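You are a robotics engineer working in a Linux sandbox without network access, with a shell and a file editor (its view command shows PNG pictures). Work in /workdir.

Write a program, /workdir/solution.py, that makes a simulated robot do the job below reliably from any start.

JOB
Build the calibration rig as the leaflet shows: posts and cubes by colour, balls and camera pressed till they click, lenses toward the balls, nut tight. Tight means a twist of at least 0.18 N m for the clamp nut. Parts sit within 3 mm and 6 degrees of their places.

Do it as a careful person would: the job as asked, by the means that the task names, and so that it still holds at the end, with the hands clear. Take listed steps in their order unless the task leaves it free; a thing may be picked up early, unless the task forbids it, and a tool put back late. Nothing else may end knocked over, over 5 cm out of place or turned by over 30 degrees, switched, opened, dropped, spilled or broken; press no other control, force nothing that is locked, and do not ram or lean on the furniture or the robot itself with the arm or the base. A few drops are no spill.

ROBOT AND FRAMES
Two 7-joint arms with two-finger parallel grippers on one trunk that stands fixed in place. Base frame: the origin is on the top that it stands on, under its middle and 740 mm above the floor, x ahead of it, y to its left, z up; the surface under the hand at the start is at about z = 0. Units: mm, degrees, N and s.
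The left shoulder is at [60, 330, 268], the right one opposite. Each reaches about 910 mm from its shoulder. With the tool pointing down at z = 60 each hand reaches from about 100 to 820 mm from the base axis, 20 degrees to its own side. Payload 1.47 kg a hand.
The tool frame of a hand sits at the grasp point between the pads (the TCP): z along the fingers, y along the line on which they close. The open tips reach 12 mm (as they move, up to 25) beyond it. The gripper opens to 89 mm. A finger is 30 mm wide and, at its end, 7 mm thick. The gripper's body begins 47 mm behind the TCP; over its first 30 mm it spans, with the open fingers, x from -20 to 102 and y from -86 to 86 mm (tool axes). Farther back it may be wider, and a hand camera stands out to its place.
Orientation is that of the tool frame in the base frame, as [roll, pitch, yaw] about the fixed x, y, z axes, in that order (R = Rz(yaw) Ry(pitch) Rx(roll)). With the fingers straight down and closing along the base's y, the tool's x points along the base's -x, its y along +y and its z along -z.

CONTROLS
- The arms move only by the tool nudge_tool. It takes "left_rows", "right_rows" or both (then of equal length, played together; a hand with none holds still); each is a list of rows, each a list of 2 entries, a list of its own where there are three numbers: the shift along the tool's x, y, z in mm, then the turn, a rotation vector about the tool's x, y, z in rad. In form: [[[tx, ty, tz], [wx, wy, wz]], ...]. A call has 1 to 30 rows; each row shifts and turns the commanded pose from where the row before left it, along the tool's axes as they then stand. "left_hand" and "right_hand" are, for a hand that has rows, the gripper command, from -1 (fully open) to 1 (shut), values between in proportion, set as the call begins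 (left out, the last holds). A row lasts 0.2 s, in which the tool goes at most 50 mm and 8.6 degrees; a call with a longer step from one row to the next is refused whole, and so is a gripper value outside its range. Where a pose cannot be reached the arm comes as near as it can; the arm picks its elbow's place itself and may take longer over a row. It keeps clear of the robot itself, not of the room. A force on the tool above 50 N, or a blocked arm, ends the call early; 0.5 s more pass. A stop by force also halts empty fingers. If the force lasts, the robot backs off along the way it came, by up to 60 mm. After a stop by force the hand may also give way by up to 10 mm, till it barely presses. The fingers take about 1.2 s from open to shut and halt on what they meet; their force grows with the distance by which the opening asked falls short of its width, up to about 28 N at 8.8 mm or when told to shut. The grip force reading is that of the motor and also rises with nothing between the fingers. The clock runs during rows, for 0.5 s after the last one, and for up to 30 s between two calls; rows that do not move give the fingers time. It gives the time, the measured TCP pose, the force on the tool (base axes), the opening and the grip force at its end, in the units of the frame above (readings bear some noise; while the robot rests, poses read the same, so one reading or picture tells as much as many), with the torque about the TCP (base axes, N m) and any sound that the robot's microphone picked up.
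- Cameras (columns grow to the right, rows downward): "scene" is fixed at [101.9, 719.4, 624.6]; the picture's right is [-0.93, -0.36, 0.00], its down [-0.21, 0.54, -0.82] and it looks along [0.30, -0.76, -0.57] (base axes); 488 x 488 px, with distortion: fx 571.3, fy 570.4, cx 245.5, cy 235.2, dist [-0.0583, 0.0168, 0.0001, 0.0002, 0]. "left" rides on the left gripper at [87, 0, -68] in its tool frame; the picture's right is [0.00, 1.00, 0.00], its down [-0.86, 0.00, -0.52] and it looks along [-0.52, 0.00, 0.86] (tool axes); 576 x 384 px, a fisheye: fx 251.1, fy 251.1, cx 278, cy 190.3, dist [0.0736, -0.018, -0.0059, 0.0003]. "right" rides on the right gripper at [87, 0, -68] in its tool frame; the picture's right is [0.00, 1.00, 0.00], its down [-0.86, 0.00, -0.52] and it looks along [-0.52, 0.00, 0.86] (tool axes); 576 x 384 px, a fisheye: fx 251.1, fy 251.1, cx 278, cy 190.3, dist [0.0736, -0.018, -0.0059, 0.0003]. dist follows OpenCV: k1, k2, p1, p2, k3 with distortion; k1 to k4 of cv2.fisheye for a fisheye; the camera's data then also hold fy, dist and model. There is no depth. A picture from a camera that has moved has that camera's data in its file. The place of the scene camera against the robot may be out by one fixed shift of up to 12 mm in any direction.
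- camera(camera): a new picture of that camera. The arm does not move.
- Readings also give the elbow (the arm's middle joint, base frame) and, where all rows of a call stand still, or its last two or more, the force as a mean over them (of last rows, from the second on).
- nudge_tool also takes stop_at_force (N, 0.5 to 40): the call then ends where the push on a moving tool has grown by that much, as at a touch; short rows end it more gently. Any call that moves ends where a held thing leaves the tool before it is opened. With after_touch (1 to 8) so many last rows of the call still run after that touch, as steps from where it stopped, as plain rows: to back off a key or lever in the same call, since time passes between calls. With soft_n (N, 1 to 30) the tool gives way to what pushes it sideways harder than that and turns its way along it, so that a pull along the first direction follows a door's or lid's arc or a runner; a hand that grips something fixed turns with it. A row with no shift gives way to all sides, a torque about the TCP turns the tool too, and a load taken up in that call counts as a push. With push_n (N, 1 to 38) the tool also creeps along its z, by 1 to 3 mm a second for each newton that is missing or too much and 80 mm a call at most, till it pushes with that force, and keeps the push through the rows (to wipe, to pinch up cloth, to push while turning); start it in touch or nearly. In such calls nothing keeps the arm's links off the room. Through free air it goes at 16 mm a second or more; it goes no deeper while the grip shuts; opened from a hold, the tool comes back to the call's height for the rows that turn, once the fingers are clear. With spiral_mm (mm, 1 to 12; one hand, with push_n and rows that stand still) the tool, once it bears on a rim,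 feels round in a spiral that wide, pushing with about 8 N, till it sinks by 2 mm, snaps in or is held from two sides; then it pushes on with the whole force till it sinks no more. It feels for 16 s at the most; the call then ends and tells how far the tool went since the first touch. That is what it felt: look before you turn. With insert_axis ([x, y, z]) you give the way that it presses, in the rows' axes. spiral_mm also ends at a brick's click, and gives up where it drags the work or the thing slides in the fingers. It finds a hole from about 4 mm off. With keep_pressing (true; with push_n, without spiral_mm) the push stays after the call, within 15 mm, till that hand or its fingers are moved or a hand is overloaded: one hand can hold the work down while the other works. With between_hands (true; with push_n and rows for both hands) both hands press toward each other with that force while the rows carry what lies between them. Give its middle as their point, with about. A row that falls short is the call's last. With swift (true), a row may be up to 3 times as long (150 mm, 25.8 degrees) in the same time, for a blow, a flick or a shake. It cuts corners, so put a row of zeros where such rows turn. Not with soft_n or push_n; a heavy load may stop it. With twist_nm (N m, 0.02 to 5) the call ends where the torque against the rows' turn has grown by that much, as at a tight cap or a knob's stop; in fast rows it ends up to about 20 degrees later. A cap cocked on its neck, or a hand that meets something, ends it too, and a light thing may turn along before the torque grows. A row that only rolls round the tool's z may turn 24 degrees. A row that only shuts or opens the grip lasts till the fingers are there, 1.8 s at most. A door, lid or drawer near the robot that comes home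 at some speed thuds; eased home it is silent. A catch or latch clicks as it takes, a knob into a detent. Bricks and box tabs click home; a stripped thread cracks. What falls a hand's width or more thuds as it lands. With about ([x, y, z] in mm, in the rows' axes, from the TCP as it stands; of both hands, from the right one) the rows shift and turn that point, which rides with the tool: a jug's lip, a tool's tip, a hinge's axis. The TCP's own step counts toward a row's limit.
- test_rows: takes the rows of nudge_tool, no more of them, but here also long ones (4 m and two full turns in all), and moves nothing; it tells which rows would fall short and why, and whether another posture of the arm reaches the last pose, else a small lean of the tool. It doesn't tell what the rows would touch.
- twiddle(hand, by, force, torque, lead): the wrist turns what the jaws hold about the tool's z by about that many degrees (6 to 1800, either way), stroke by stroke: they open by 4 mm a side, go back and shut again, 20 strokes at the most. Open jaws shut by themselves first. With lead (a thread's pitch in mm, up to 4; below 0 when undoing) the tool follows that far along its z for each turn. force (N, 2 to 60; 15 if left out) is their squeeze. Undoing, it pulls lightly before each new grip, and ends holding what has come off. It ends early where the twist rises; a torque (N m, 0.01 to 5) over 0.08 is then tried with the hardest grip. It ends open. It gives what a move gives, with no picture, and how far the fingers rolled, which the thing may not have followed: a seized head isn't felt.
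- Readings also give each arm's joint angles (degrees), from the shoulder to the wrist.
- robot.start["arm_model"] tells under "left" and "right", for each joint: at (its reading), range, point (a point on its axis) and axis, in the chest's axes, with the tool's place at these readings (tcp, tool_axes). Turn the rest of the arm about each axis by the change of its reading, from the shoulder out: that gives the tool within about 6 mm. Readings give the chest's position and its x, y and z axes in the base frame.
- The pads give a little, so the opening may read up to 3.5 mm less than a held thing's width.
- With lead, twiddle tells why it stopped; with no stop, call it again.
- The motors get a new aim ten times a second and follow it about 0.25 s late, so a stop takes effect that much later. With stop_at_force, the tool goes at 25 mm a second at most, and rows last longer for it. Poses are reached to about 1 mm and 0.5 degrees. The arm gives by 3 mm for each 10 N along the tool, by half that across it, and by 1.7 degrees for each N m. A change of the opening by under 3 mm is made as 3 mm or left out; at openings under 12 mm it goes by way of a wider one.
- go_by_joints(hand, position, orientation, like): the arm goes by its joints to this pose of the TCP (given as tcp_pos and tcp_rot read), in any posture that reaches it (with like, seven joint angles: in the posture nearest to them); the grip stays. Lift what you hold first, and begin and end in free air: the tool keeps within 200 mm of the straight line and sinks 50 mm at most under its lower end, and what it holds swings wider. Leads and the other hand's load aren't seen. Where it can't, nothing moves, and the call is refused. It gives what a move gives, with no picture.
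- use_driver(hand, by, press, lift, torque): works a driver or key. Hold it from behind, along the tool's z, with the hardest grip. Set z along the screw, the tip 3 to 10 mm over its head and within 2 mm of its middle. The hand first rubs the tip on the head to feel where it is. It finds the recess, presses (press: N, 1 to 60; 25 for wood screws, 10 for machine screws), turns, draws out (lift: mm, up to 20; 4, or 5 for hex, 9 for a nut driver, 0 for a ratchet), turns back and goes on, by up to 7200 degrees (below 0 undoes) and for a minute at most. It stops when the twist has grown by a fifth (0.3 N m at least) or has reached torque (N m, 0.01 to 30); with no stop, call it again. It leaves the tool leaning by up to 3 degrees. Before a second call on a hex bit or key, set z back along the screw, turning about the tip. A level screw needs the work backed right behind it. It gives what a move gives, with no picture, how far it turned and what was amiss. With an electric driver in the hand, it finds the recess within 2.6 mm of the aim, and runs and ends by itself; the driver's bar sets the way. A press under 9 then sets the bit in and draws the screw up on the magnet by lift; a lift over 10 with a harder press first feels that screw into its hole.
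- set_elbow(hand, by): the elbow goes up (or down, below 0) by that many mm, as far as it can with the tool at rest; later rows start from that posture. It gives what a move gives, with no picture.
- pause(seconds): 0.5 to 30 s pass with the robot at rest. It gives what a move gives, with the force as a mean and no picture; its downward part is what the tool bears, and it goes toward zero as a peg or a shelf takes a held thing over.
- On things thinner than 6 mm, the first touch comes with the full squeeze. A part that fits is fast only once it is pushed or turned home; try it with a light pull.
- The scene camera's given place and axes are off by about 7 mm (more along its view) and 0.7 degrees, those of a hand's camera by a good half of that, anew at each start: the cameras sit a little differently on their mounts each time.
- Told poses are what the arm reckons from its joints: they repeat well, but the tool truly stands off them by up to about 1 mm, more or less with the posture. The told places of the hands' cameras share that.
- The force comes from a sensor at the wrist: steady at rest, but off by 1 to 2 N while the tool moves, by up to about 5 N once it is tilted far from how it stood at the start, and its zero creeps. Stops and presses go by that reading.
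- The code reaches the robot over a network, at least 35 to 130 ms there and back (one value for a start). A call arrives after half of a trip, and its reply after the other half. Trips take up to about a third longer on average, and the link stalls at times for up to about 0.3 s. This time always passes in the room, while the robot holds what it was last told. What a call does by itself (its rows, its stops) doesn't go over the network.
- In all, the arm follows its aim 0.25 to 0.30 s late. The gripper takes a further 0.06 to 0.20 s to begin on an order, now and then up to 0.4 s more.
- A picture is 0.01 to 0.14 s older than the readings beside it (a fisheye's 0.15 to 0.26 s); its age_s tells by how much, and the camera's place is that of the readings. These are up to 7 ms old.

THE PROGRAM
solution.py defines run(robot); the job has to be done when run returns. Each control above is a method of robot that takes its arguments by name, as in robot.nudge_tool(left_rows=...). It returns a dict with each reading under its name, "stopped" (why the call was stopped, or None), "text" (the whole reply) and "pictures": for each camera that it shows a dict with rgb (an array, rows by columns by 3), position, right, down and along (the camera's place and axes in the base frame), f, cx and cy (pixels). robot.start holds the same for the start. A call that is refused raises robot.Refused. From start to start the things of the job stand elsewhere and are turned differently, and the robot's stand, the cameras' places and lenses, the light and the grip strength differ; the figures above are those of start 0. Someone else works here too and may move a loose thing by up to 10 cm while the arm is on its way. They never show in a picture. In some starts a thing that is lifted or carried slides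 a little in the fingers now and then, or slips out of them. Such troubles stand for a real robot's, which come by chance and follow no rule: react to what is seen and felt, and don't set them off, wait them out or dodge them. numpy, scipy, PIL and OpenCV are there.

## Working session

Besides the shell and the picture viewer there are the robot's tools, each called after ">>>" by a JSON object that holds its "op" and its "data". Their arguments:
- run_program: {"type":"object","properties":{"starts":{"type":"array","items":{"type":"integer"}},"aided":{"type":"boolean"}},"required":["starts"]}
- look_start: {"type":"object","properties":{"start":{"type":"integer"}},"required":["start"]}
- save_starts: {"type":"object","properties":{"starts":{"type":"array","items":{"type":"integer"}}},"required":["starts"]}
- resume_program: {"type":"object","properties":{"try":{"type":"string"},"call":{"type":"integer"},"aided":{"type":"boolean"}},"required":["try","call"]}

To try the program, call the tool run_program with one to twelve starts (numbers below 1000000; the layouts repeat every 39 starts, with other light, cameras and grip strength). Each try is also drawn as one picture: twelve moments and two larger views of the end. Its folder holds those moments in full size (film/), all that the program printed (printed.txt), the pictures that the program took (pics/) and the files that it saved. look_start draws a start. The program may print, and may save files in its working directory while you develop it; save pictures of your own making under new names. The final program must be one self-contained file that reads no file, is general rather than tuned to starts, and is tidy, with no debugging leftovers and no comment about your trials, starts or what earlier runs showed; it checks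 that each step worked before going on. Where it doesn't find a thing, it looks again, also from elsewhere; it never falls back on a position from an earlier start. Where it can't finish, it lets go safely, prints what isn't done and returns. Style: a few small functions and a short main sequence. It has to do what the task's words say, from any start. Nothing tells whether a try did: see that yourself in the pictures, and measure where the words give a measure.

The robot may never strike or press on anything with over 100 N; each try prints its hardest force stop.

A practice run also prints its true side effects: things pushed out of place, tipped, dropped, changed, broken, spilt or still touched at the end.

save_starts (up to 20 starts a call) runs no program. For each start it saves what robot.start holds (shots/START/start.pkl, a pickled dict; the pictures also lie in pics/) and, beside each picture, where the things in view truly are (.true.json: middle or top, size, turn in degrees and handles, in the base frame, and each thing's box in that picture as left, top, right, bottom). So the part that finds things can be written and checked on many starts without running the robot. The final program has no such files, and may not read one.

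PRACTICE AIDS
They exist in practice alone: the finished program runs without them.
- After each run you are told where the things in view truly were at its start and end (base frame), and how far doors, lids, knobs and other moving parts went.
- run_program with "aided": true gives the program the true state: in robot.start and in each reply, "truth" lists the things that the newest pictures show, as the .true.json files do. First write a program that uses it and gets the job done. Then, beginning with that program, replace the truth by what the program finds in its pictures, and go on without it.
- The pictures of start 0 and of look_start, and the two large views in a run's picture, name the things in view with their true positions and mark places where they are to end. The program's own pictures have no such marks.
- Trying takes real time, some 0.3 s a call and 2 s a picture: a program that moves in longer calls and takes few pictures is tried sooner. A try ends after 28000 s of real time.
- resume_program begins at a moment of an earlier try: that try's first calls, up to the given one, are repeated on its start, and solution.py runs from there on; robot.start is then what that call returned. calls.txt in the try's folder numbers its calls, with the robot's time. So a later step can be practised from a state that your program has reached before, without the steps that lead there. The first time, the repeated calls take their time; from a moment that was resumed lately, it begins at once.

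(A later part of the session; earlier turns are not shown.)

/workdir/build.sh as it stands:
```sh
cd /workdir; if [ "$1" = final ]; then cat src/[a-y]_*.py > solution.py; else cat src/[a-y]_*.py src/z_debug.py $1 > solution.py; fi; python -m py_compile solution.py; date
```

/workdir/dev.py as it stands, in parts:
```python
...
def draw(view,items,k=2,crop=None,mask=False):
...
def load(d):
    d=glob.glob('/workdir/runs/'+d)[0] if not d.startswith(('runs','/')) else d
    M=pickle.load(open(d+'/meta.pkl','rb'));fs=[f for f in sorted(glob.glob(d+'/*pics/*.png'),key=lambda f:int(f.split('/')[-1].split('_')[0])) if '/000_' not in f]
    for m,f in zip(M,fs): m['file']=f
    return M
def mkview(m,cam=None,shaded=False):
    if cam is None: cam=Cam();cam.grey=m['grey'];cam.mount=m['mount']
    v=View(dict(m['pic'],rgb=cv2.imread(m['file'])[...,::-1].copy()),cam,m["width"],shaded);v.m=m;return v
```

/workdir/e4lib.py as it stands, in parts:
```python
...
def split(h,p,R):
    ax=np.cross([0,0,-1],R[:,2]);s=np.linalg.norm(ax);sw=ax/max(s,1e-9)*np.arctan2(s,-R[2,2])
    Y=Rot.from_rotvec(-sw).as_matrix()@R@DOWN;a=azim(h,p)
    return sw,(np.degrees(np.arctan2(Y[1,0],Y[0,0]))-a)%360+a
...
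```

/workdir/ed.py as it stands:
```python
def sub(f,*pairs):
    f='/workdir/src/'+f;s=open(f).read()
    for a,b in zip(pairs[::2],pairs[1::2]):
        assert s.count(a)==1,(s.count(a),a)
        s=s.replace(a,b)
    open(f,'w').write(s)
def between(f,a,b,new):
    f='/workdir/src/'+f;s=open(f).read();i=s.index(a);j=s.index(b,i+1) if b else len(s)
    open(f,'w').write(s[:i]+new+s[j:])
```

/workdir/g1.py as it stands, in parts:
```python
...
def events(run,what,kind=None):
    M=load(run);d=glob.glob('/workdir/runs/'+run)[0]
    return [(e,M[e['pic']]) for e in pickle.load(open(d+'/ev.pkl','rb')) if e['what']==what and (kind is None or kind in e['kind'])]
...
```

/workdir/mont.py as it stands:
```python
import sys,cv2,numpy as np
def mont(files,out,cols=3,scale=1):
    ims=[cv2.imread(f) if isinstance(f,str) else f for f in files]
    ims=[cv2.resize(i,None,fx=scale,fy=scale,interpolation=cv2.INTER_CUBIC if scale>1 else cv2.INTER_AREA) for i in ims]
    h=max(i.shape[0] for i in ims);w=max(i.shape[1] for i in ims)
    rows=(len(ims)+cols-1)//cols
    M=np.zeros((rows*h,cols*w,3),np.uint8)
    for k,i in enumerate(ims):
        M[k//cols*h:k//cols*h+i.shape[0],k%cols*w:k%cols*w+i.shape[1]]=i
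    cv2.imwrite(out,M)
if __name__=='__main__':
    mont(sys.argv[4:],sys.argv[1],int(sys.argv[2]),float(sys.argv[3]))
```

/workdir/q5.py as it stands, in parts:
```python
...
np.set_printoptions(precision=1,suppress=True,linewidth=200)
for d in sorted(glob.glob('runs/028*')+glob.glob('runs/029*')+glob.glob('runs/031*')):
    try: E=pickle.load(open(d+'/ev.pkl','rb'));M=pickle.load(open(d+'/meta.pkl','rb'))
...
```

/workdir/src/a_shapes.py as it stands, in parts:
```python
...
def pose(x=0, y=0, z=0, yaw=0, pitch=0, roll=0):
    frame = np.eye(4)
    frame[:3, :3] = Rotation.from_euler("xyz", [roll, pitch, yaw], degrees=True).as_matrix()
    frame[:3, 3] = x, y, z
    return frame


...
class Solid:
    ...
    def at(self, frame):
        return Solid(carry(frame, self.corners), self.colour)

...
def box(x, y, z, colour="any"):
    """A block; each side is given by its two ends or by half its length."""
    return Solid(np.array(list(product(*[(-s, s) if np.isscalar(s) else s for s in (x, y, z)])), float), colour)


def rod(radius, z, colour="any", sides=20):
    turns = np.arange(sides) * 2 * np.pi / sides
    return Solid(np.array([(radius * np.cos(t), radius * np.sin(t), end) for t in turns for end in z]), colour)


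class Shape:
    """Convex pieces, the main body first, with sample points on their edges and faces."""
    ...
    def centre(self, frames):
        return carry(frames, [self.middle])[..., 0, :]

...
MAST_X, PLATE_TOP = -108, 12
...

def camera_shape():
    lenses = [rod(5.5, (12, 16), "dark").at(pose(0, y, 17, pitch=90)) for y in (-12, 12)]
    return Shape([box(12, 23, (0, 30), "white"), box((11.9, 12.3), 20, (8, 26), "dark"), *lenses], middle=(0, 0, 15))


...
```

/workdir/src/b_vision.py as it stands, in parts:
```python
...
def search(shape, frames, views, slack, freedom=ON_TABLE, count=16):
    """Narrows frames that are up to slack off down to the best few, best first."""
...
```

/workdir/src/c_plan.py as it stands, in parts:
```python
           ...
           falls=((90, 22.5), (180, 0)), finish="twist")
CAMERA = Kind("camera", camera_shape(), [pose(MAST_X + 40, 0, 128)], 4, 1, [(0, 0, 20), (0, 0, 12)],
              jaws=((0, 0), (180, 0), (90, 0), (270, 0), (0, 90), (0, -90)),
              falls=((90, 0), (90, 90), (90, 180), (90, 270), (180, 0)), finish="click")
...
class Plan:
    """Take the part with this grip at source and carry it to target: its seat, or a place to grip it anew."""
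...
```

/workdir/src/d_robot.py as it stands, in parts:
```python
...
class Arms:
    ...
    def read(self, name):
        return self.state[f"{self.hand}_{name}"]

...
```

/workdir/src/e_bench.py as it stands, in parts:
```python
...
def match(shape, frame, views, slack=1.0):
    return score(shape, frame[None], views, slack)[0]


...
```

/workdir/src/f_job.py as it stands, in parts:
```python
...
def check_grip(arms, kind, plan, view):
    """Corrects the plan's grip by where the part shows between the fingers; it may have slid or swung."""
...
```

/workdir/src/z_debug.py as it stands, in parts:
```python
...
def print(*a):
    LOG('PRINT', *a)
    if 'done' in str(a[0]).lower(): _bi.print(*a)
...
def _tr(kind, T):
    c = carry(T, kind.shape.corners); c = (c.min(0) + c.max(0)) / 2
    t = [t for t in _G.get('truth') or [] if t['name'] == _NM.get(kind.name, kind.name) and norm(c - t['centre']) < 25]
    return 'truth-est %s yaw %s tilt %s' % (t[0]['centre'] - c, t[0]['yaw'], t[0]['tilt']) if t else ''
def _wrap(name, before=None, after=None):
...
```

```bash
cd /workdir && for r in 028_start27 028_start34 029_start37 029_start41 029_start45 031_start47 031_start48 031_start49 031_start52 031_start54 031_start55 028_start12 028_start26 029_start38 029_start44; do echo == $r; sed -n '/INSTALL camera/,$p' runs/$r/log.txt | grep -E 'SEEN|GRIP|INSERT' | sed 's/  */ /g; s/camera//; s/truth-est/te/' | cut -c6-150; done
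```

```text
== 028_start27
SEEN  [424.8 426.2 0. ] [152.6 -0. 0. ] 0.49 
GRIP  foot [-2.1 0.3 -0.3] rot [ 0.3 -3.4 0. ] 0.13->0.26 
GRIP  foot [1.8 0.2 0.3] rot [0.1 6.6 0.2] 0.25->0.28 
GRIP  foot [-0.5 -0.5 -0.2] rot [-0. 0.1 0. ] 0.12->0.40 
INSERT  True off(tool axes) [-1.1 -0.4 1.4] dz -1.3 F [-0.6, 6.9, 28.3] click
== 028_start34
SEEN  [495. 454.8 0. ] [-57.3 -0. -0. ] 0.35 
GRIP  foot [-0.7 0.7 -0. ] rot [0.2 0.2 0.1] 0.13->0.29 
GRIP  foot [-0.7 -0.5 0.7] rot [ 0.3 -0.8 -0.2] 0.14->0.31 
INSERT  True off(tool axes) [-1.8 0.3 1.9] dz -1.9 F [-8.4, 2.0, 26.2] click
== 029_start37
SEEN  [600.5 186.4 0. ] [-8.3 0. -0. ] 0.53 
SEEN  [600.6 186.2 0. ] [-7.9 0. -0. ] 0.53 
SEEN  [505.8 315.4 0. ] [-135.2 -0. 0. ] 0.52 
GRIP  foot [-0.6 0.7 0.4] rot [ 0.5 1.5 -0.2] 0.21->0.38 
GRIP  foot [-0.1 -0.3 0.6] rot [0. 0.6 0. ] 0.31->0.40 
INSERT  True off(tool axes) [-1.4 0.1 1.3] dz -1.2 F [-5.0, -1.2, 20.0] click
== 029_start41
SEEN  [467.3 384.6 0. ] [-160.4 -0. -0. ] 0.37 
GRIP  foot [ 0.7 0.1 -0.2] rot [ 0. 2.2 -0.1] 0.09->0.26 
GRIP  foot [-0.1 1.5 0.6] rot [-0. 0.2 0.1] 0.28->0.37 
INSERT  True off(tool axes) [-1.3 0.8 1.9] dz -1.9 F [-3.8, 2.6, 15.1] click
== 029_start45
SEEN  [640.2 241.5 0. ] [-78.3 -0. 0. ] 0.49 
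GRIP  foot [-0.7 0.6 1.2] rot [ 0.1 -3.3 0.2] 0.26->0.21 
GRIP  foot [-0.4 -0.2 0.2] rot [-0. -0.3 0.2] 0.22->0.24 
INSERT  True off(tool axes) [-2. -0.4 0.8] dz -0.9 F [6.1, 5.7, 27.2] click
== 031_start47
SEEN  [425.4 485.8 0. ] [146.7 -0. -0. ] 0.46 
GRIP  foot [-2.3 0.5 -0. ] rot [ 0.3 -4.2 0.2] 0.17->0.41 
GRIP  foot [-0.3 -0.3 0.6] rot [0.3 0.1 0.1] 0.34->0.45 
INSERT  True off(tool axes) [-0.2 0.2 5.6] dz -5.6 F [-0.1, -9.1, 30.9] 
SEEN  [505.6 -90.7 0. ] [134.5 0. 0. ] 0.52 
GRIP  foot [-1.2 0.4 0.3] rot [ 0.3 -1.9 -0. ] 0.19->0.27 
GRIP  foot [-0.5 -0.2 0.8] rot [ 0.2 -1.3 0.2] 0.17->0.40 
INSERT  True off(tool axes) [-1. 0.1 5.3] dz -5.4 F [-2.9, -7.6, 30.2] 
SEEN  [521.2 57.7 32.1] [ 86.3 82.6 -93.1] 0.26 
SEEN  [365.2 292. 128. ] [-96.6 -0. -0. ] 0.42 
SEEN  [364.8 291.8 128.2] [-97.7 0. -0. ] 0.43 
GRIP  foot [-0.8 0.5 0. ] rot [ 0.2 -0.4 0.3] 0.31->0.26 
GRIP  foot [-0.4 -0.3 0.3] rot [ 0.2 -0.6 0.1] 0.20->0.26 
INSERT  True off(tool axes) [-2.4 0.7 1.1] dz -1.1 F [-1.8, -6.8, 21.9] click
== 031_start48
SEEN  [541.2 273.8 0. ] [163.2 0. 0. ] 0.56 
GRIP  foot [-1.7 -0.6 0.3] rot [-0. -1.6 -0.1] 0.25->0.48 
GRIP  foot [-1. 0. 0.8] rot [ 0.1 -0.3 0.1] 0.46->0.47 
INSERT  True off(tool axes) [-1.3 -0.1 4. ] dz -4.1 F [10.6, 1.0, 30.7] 
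SEEN  [173.9 -92.4 0. ] [46. -0. -0.] 0.46 
GRIP  foot [-0.1 0.4 0.2] rot [0. 0.4 0.1] 0.42->0.46 
INSERT  True off(tool axes) [ 0.8 0.2 -0.2] dz 0.2 F [6.6, 1.2, 20.7] click
== 031_start49
SEEN  [336.5 331.7 0. ] [164.8 0. 0. ] 0.54 
GRIP  foot [-1.5 0.1 0.8] rot [ 0.2 -3.2 -0.1] 0.21->0.36 
GRIP  foot [-0.6 -0.4 0.5] rot [ 0. -0.5 0.1] 0.32->0.37 
INSERT  True off(tool axes) [-0.7 0.2 5.9] dz -5.9 F [-0.3, -7.6, 29.8] 
SEEN  [218.3 30.4 0. ] [47.8 0. 0. ] 0.51 
GRIP  foot [-1.1 0.8 -0.5] rot [0.2 0.6 0.1] 0.14->0.44 
INSERT  True off(tool axes) [ 0.5 -0.5 -0.1] dz 0.1 F [-0.5, -5.7, 24.8] click
== 031_start52
SEEN  [419.7 377.3 0. ] [-88.5 -0. -0. ] 0.45 
GRIP  foot [-1.4 0.8 -0.9] rot [0.3 0. 0.2] -0.00->0.26 
GRIP  foot [0.1 0. 0.4] rot [0.4 0.3 0.1] 0.26->0.28 
INSERT  True off(tool axes) [-0.5 0.8 0.9] dz -0.9 F [-8.8, -5.5, 27.7] click
== 031_start54
SEEN  [368.2 245. 0. ] [-43.1 -0. -0. ] 0.40 
GRIP  foot [-1. 0.9 -1.3] rot [0. 2.6 0.1] -0.08->0.29 
GRIP  foot [-0.6 -0.1 -0. ] rot [ 0.1 -0.5 -0.2] 0.27->0.29 
INSERT  True off(tool axes) [ 0. 0.8 -1. ] dz 1.0 F [0.0, -6.7, 18.9] click
== 031_start55
SEEN  [435. 476.5 0. ] [-112.8 -0. 0. ] 0.52 
GRIP  foot [-0.7 0.4 -0.9] rot [ 0.3 1.8 -0.1] -0.01->0.28 
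GRIP  foot [-0.6 -0.2 0.5] rot [ 0.2 -0.5 0. ] 0.26->0.33 
INSERT  True off(tool axes) [-0.1 0.9 0.8] dz -0.8 F [-10.2, 2.4, 25.4] click
== 028_start12
SEEN  [498.3 216.2 0.4] [114. 0. 0.] 0.55 
GRIP  foot [0.5 0.4 0.4] rot [0.4 1.2 0.3] 0.43->0.42 
INSERT  True off(tool axes) [ 0.7 -0.6 1.2] dz -1.2 F [-1.6, -8.4, 28.8] click
== 028_start26
SEEN  [430.3 250.2 0. ] [-56.1 0. 0. ] 0.35 
GRIP  foot [-0.4 0.8 -0.1] rot [0.2 4. 0.2] 0.06->0.39 
GRIP  foot [-0.1 -0.1 0.5] rot [-0. 0.4 0.1] 0.47->0.38 
INSERT  True off(tool axes) [0.9 0.2 1.9] dz -2.0 F [-1.8, -7.7, 19.4] click
== 029_start38
SEEN  [504. 243.4 0. ] [ 2.9 -0. -0. ] 0.47 
GRIP  foot [-1.4 0.2 -0.5] rot [0.2 0.5 0.1] 0.07->0.36 
INSERT  True off(tool axes) [ 0.1 -0.6 0.5] dz -0.6 F [-7.8, 0.8, 27.6] click
== 029_start44
SEEN  [475.8 151. 0. ] [-178.4 -0. 0. ] 0.54 
SEEN  [481. 142.4 0. ] [-174.4 -0. -0. ] 0.53 
SEEN  [481. 142.2 0. ] [-174.4 -0. -0. ] 0.53 
GRIP  foot [ 4.1 -0.7 4.4] rot [ 0. 0.3 -0.1] -0.28->0.35 
INSERT  False off(tool axes) [ -0.6 1.8 -11.7] dz 11.7 F [-2.2, -0.2, 1.7] 
SEEN  [305. 209.1 0. ] [ 0.2 0. -0. ] 0.53 
GRIP  foot [-0.3 0.7 -0.3] rot [-0.2 2.9 0.2] 0.01->0.43 
GRIP  foot [-0.8 -0.2 0.3] rot [-0. -0.4 0.1] 0.44->0.44 
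INSERT  True off(tool axes) [-1.6 -0.1 1.9] dz -1.9 F [-6.7, -2.3, 21.2] click
```

```bash
cd /workdir && cat inslog.py; python inslog.py '031_start4[6-9]' camera 4 12; python inslog.py '031_start5[2-6]' camera 4 12;  python inslog.py '029_start4[15]' camera 4 12; cat g1.py | head -40
```

```text
import sys,re,glob
kind,depth=sys.argv[2],float(sys.argv[3])
for d in sorted(glob.glob('runs/%s/log.txt'%sys.argv[1])):
    o=[];on=False
    for l in open(d):
        if 'INSTALL' in l: on=kind in l
        if not on: continue
        m=re.search(r't\d+ \[(\S+), (\S+), (\S+)\].*F \[\S+, \S+, (\S+)\]',l)
        if 'settle<insert' in l: z0=float(m[3])-depth-6;p=m
        elif 'sink_in' in l and m: o.append('%s%.1f(%.1f,%.1f)'%('s' if 'move<' not in l else 't',float(m[3])-z0,float(m[1])-float(p[1]),float(m[2])-float(p[2]))+'C'*('heard' in l))
        elif ('move<feel' in l or 'move<probe' in l) and m and float(m[3])-z0<depth+1.5: o.append('f%.1f'%(float(m[3])-z0)+'C'*('heard' in l))
        elif 'move<press' in l and m and 'heard' in l: o.append('C%.1f'%(float(m[3])-z0))
        elif 'SEATED' in l: o.append(re.sub(' +',' ',l.split(kind)[1].split('truth')[0].strip()))
        elif 'INSERT' in l and 'False' in l: o.append('MISS')
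    if o: print(d[5:-8].replace('_start',':'),' '.join(o[:int(sys.argv[4])]))
031:46 f1.3 C-0.6
031:47 f2.0 f1.1 f3.3 f3.6 f0.8 C-0.9
031:48 f1.1 f5.3 f1.0 C-0.5
031:49 f2.0 f1.2 C-0.2
031:52 f0.7 C-0.7
031:53 f1.4 C-1.7
031:54 f3.2 C1.9
031:55 f0.4 C-1.0
031:56 f1.8 C-0.1
029:41 f2.3 f2.5 f-0.1 C-2.2
029:45 f2.5 f3.5 f1.7 C-1.0
from dev import *
import warnings; warnings.simplefilter('ignore')
K={k.name:k for k in ORDER}
def events(run,what,kind=None):
    M=load(run);d=glob.glob('/workdir/runs/'+run)[0]
    return [(e,M[e['pic']]) for e in pickle.load(open(d+'/ev.pkl','rb')) if e['what']==what and (kind is None or kind in e['kind'])]
if __name__=='__main__':
    ims=[]
    for run,sel in (('015_start3',(0,1,2,3,7,8)),('015_start0',(0,4,5,9,18,20))):
        E=events(run,'grip','ball')
        for i in sel:
            e,m=E[i];v=mkview(m);sh=K['ball'].shape
            im=draw(v,[(sh,e['before'])],2.5,(sh.centre(e['before']),62));cv2.putText(im,'%d'%e['pic'],(3,14),0,.5,(0,255,255));ims.append(im)
    cv2.imwrite('tmp/a.png',np.vstack([np.hstack(ims[i:i+4]) for i in range(0,12,4)]))
def mkbench(st):
    b=Bench();b.base,b.leaflet,b.fixtures=st['base'],st['leaflet'],[Solid(c) for c in st['fix']]
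    b.loose={K[k]:list(v) for k,v in st['loose'].items()};b.built=[(K[k],i) for k,i in st['built']];return b
_mkb=mkbench
def mkbench(st):
    b=_mkb(st);b.wall=st.get('wall',pose(st['leaflet'][0,3]+205) if abs(yaw_of(b.leaflet))<20 else b.leaflet@BEHIND_EASEL);b.parked=dict(left=np.array([134,753,290.]),right=np.array([134,-753,290.]));return b
```

```bash
cd /workdir && grep -n "def draw" -A14 dev.py && cat > q6.py <<'E'
from k1 import *
ims=[]
for run,i in (('031_start47',1),('031_start48',1),('031_start49',1),('029_start41',1),('031_start52',1),('031_start49',2)):
    E=events(run,'grip','camera')
    e,m=E[i];v=mkview(m);sh=CAMERA.shape
    im=draw(v,[(sh,e['frame'])],2.0,(sh.centre(e['frame']),105));cv2.putText(im,'%s %d'%(run[-2:],e['pic']),(3,14),0,.5,(0,255,255));ims.append(im)
cv2.imwrite('tmp/a.png',np.vstack([np.hstack(ims[i:i+3]) for i in (0,3)]))
E
python q6.py
```

```text
7:def draw(view,items,k=2,crop=None,mask=False):
8-    im=np.clip(view.picture['rgb']/view.camera.grey*130,0,255)[...,::-1]
9-    im=(255*(im/255)**.75).astype(np.uint8)
10-    if mask: im[view.open==0]=im[view.open==0]//2+np.uint8([0,0,70])
11-    im=cv2.resize(im,None,fx=k,fy=k,interpolation=cv2.INTER_CUBIC)
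12-    for shape,T in items:
13-        s=shape.visible(carry(np.linalg.inv(T),[view.eye()])[0])[0];s=s[shape.colour[s]<0]
14-        for u,v in view.project(carry(T,shape.points[s])): cv2.circle(im,(int((u+.5)*k),int((v+.5)*k)),1 if k>1.5 else 0,(0,255,0),-1)
15-    if crop is not None:
16-        P,r=crop;u,v=(view.project(np.array(P,float))*k);im=cv2.getRectSubPix(im,(int(2*r*k),)*2,(float(u),float(v)))
17-    return im
18-class Cam: pass
19-def load(d):
20-    d=glob.glob('/workdir/runs/'+d)[0] if not d.startswith(('runs','/')) else d
21-    M=pickle.load(open(d+'/meta.pkl','rb'));fs=[f for f in sorted(glob.glob(d+'/*pics/*.png'),key=lambda f:int(f.split('/')[-1].split('_')[0])) if '/000_' not in f]
```

View /workdir/tmp/a.png

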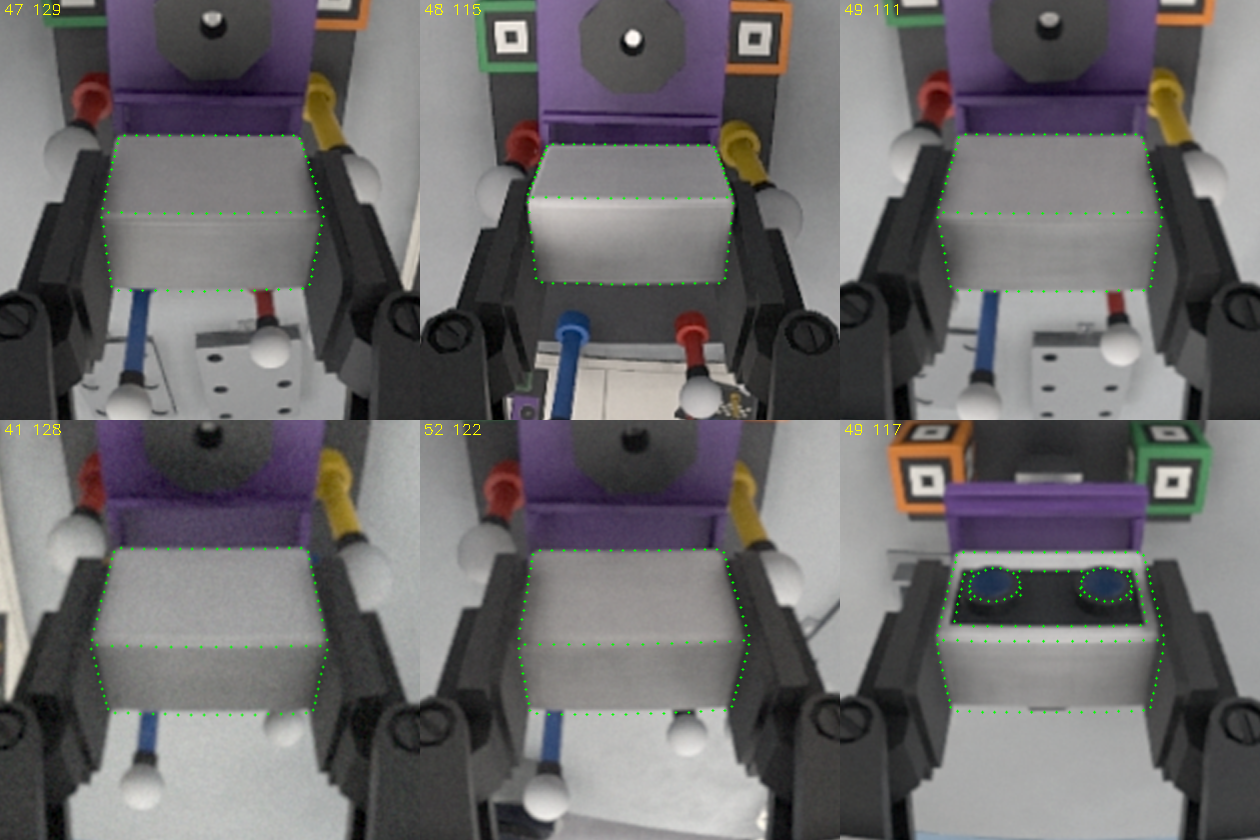

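```bash
cd /workdir && sed -n 21,40p dev.py; cat > q7.py <<'E'
from k1 import *
import re,dev
np.set_printoptions(precision=1,suppress=True,linewidth=200)
D=[]
for d in sorted(glob.glob('runs/028*')+glob.glob('runs/029*')+glob.glob('runs/031*')):
    try: E=pickle.load(open(d+'/ev.pkl','rb'));M=load(d)
    except Exception: continue
    L=open(d+'/log.txt').read()
    if 'INSTALL camera' not in L: continue
    L=L[L.index('INSTALL camera'):].split('\n')
    ins=[i for i,l in enumerate(L) if 'INSERT' in l][-1]
    if 'click' not in L[ins]: continue
    m=re.search(r't\d+ \[(\S+), (\S+), (\S+)\] \[(\S+), (\S+), (\S+)\]',L[ins-1]) or re.search(r't\d+ \[(\S+), (\S+), (\S+)\] \[(\S+), (\S+), (\S+)\]',L[ins-2]);v=[float(x) for x in m.groups()];Tf=pose(*v[:3],*v[3:][::-1])
    E=[e for e in E if e['kind']=='camera'];k=max(i for i,e in enumerate(E) if e['what']=='seen')
    G=[e for e in E[k:] if e['what']=='grip'];A=[e for e in E[k:] if e['what']=='aim'][-1]
    if any('file' not in M[g['pic']] for g in G): continue
    back=(A['base'][:3,0]@Tf[:3,0])<0
    D.append((d[-2:],back,G,[M[g['pic']] for g in G],A,Tf))
class AR:
    def tool(s): return s.T
def shp(e,ey):
    lenses = [rod(5.5, (12, 16), "dark").at(pose(0, y, 17, pitch=90)) for y in (-12, 12)]
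    return Shape([box(12-e, 23-ey, (e, 30-e), "white"), box((11.9, 12.3), 20, (8, 26), "dark"), *lenses], middle=(0, 0, 15))
for e,ey in ((None,0),(0,0),(.3,0),(.3,.3),(.5,.2),(.5,.5),(.7,.3)):
    R={True:[],False:[]};kind=replace(CAMERA,shape=shp(e or 0,ey))
    for n,back,G,ms,A,Tf in D:
        p=Plan('r',np.linalg.inv(G[0]['before'])@ms[0]['tool'],46,None,None,True,0);sc=0
        for m in ms:
            a=AR();a.T=m['tool'];v=mkview(m);v.shaded=True
            if e is not None: dev.S.check_grip(a,kind,p,v) if hasattr(dev,'S') else check_grip(a,kind,p,v)
            v=mkview(m);v.shaded=True;sc=match(kind.shape,a.T@np.linalg.inv(p.grip),[v],.5)
        F=Tf@np.linalg.inv(p.grip);dv=Tf[:3,:3].T@(F-A['frame'])[:3,3]
        R[bool(back)].append([*dv,np.degrees(F[:3,2]@Tf[:3,0]-A['frame'][:3,2]@Tf[:3,0]),100*sc])
    print(e,ey,*['%s n%d mean%s sd%s'%('back' if b else 'front',len(R[b]),np.mean(R[b],0),np.std(R[b],0)) for b in R])
E
OMP_NUM_THREADS=1 python q7.py
```

```text
    M=pickle.load(open(d+'/meta.pkl','rb'));fs=[f for f in sorted(glob.glob(d+'/*pics/*.png'),key=lambda f:int(f.split('/')[-1].split('_')[0])) if '/000_' not in f]
    for m,f in zip(M,fs): m['file']=f
    return M
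def mkview(m,cam=None,shaded=False):
    if cam is None: cam=Cam();cam.grey=m['grey'];cam.mount=m['mount']
    v=View(dict(m['pic'],rgb=cv2.imread(m['file'])[...,::-1].copy()),cam,m["width"],shaded);v.m=m;return v
None 0 back n12 mean[-0.3 -0.2  0.9  0.4  8.6] sd[ 1.4  0.4  0.7  1.8 11.8] front n17 mean[ 1.6 -0.5  1.   1.1 15.9] sd[ 1.   0.8  0.6  1.2 14.6]
0 0 back n12 mean[-1.4  0.1  1.  -0.2 33.3] sd[1.2 0.7 0.9 0.3 6.7] front n17 mean[ 0.9 -0.1  0.9 -0.1 39.6] sd[0.5 0.5 0.8 0.2 4.2]
0.3 0 back n12 mean[-0.8  0.2  0.9 -1.5 42.2] sd[1.4 0.7 0.7 1.8 4.9] front n17 mean[ 1.3 -0.1  0.9 -0.7 43.6] sd[0.5 0.5 0.6 1.  2.9]
0.3 0.3 back n12 mean[-0.8 -0.1  1.  -1.5 42.4] sd[1.4 0.6 0.7 1.7 4. ] front n17 mean[ 1.3 -0.3  1.  -0.8 43.2] sd[0.6 0.6 0.5 1.1 3.1]
0.5 0.2 back n12 mean[-0.1  0.1  0.3 -1.5 39.9] sd[1.4 0.7 0.7 1.7 5.3] front n17 mean[ 1.7 -0.2  0.6 -0.9 43.4] sd[0.6 0.5 0.5 1.2 2.7]
0.5 0.5 back n12 mean[-0.  -0.1  0.3 -1.6 42.7] sd[1.4 0.7 0.8 1.8 4.5] front n17 mean[ 1.8 -0.4  0.6 -1.1 42.3] sd[0.5 0.6 0.4 1.2 3. ]
0.7 0.3 back n12 mean[ 0.4 -0.   0.2 -2.4 38.6] sd[1.4 0.7 1.  2.  5.3] front n17 mean[ 2.1 -0.3  0.3 -1.2 43.1] sd[0.7 0.6 0.5 1.5 4.5]
```

```bash
cd /workdir && python - <<'E'
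from ed import *
sub('a_shapes.py','''def camera_shape():
''','''def camera_shape():
    """The body is a little undersize, since its edges are rounded."""
''','''    return Shape([box(12, 23, (0, 30), "white"), box((11.9, 12.3), 20, (8, 26), "dark"), *lenses], middle=(0, 0, 15))''',
'''    return Shape([box(11.6, 22.7, (0.4, 29.6), "white"), box((11.9, 12.3), 20, (8, 26), "dark"), *lenses], middle=(0, 0, 15))''')
sub('c_plan.py','pose(MAST_X + 40, 0, 128)','pose(MAST_X + 40.5, 0, 128)')
E
sh build.sh; cat keep.sh sm.sh; df -h /workdir | tail -1
```

```text
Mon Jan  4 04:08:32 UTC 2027
for d in runs/$1_*; do [ -d $d/pics ] && mv $d/pics $d/mypics; done; true
python sm.py "$@"
/dev/vda        252G  5.0G   77G   7% /
```

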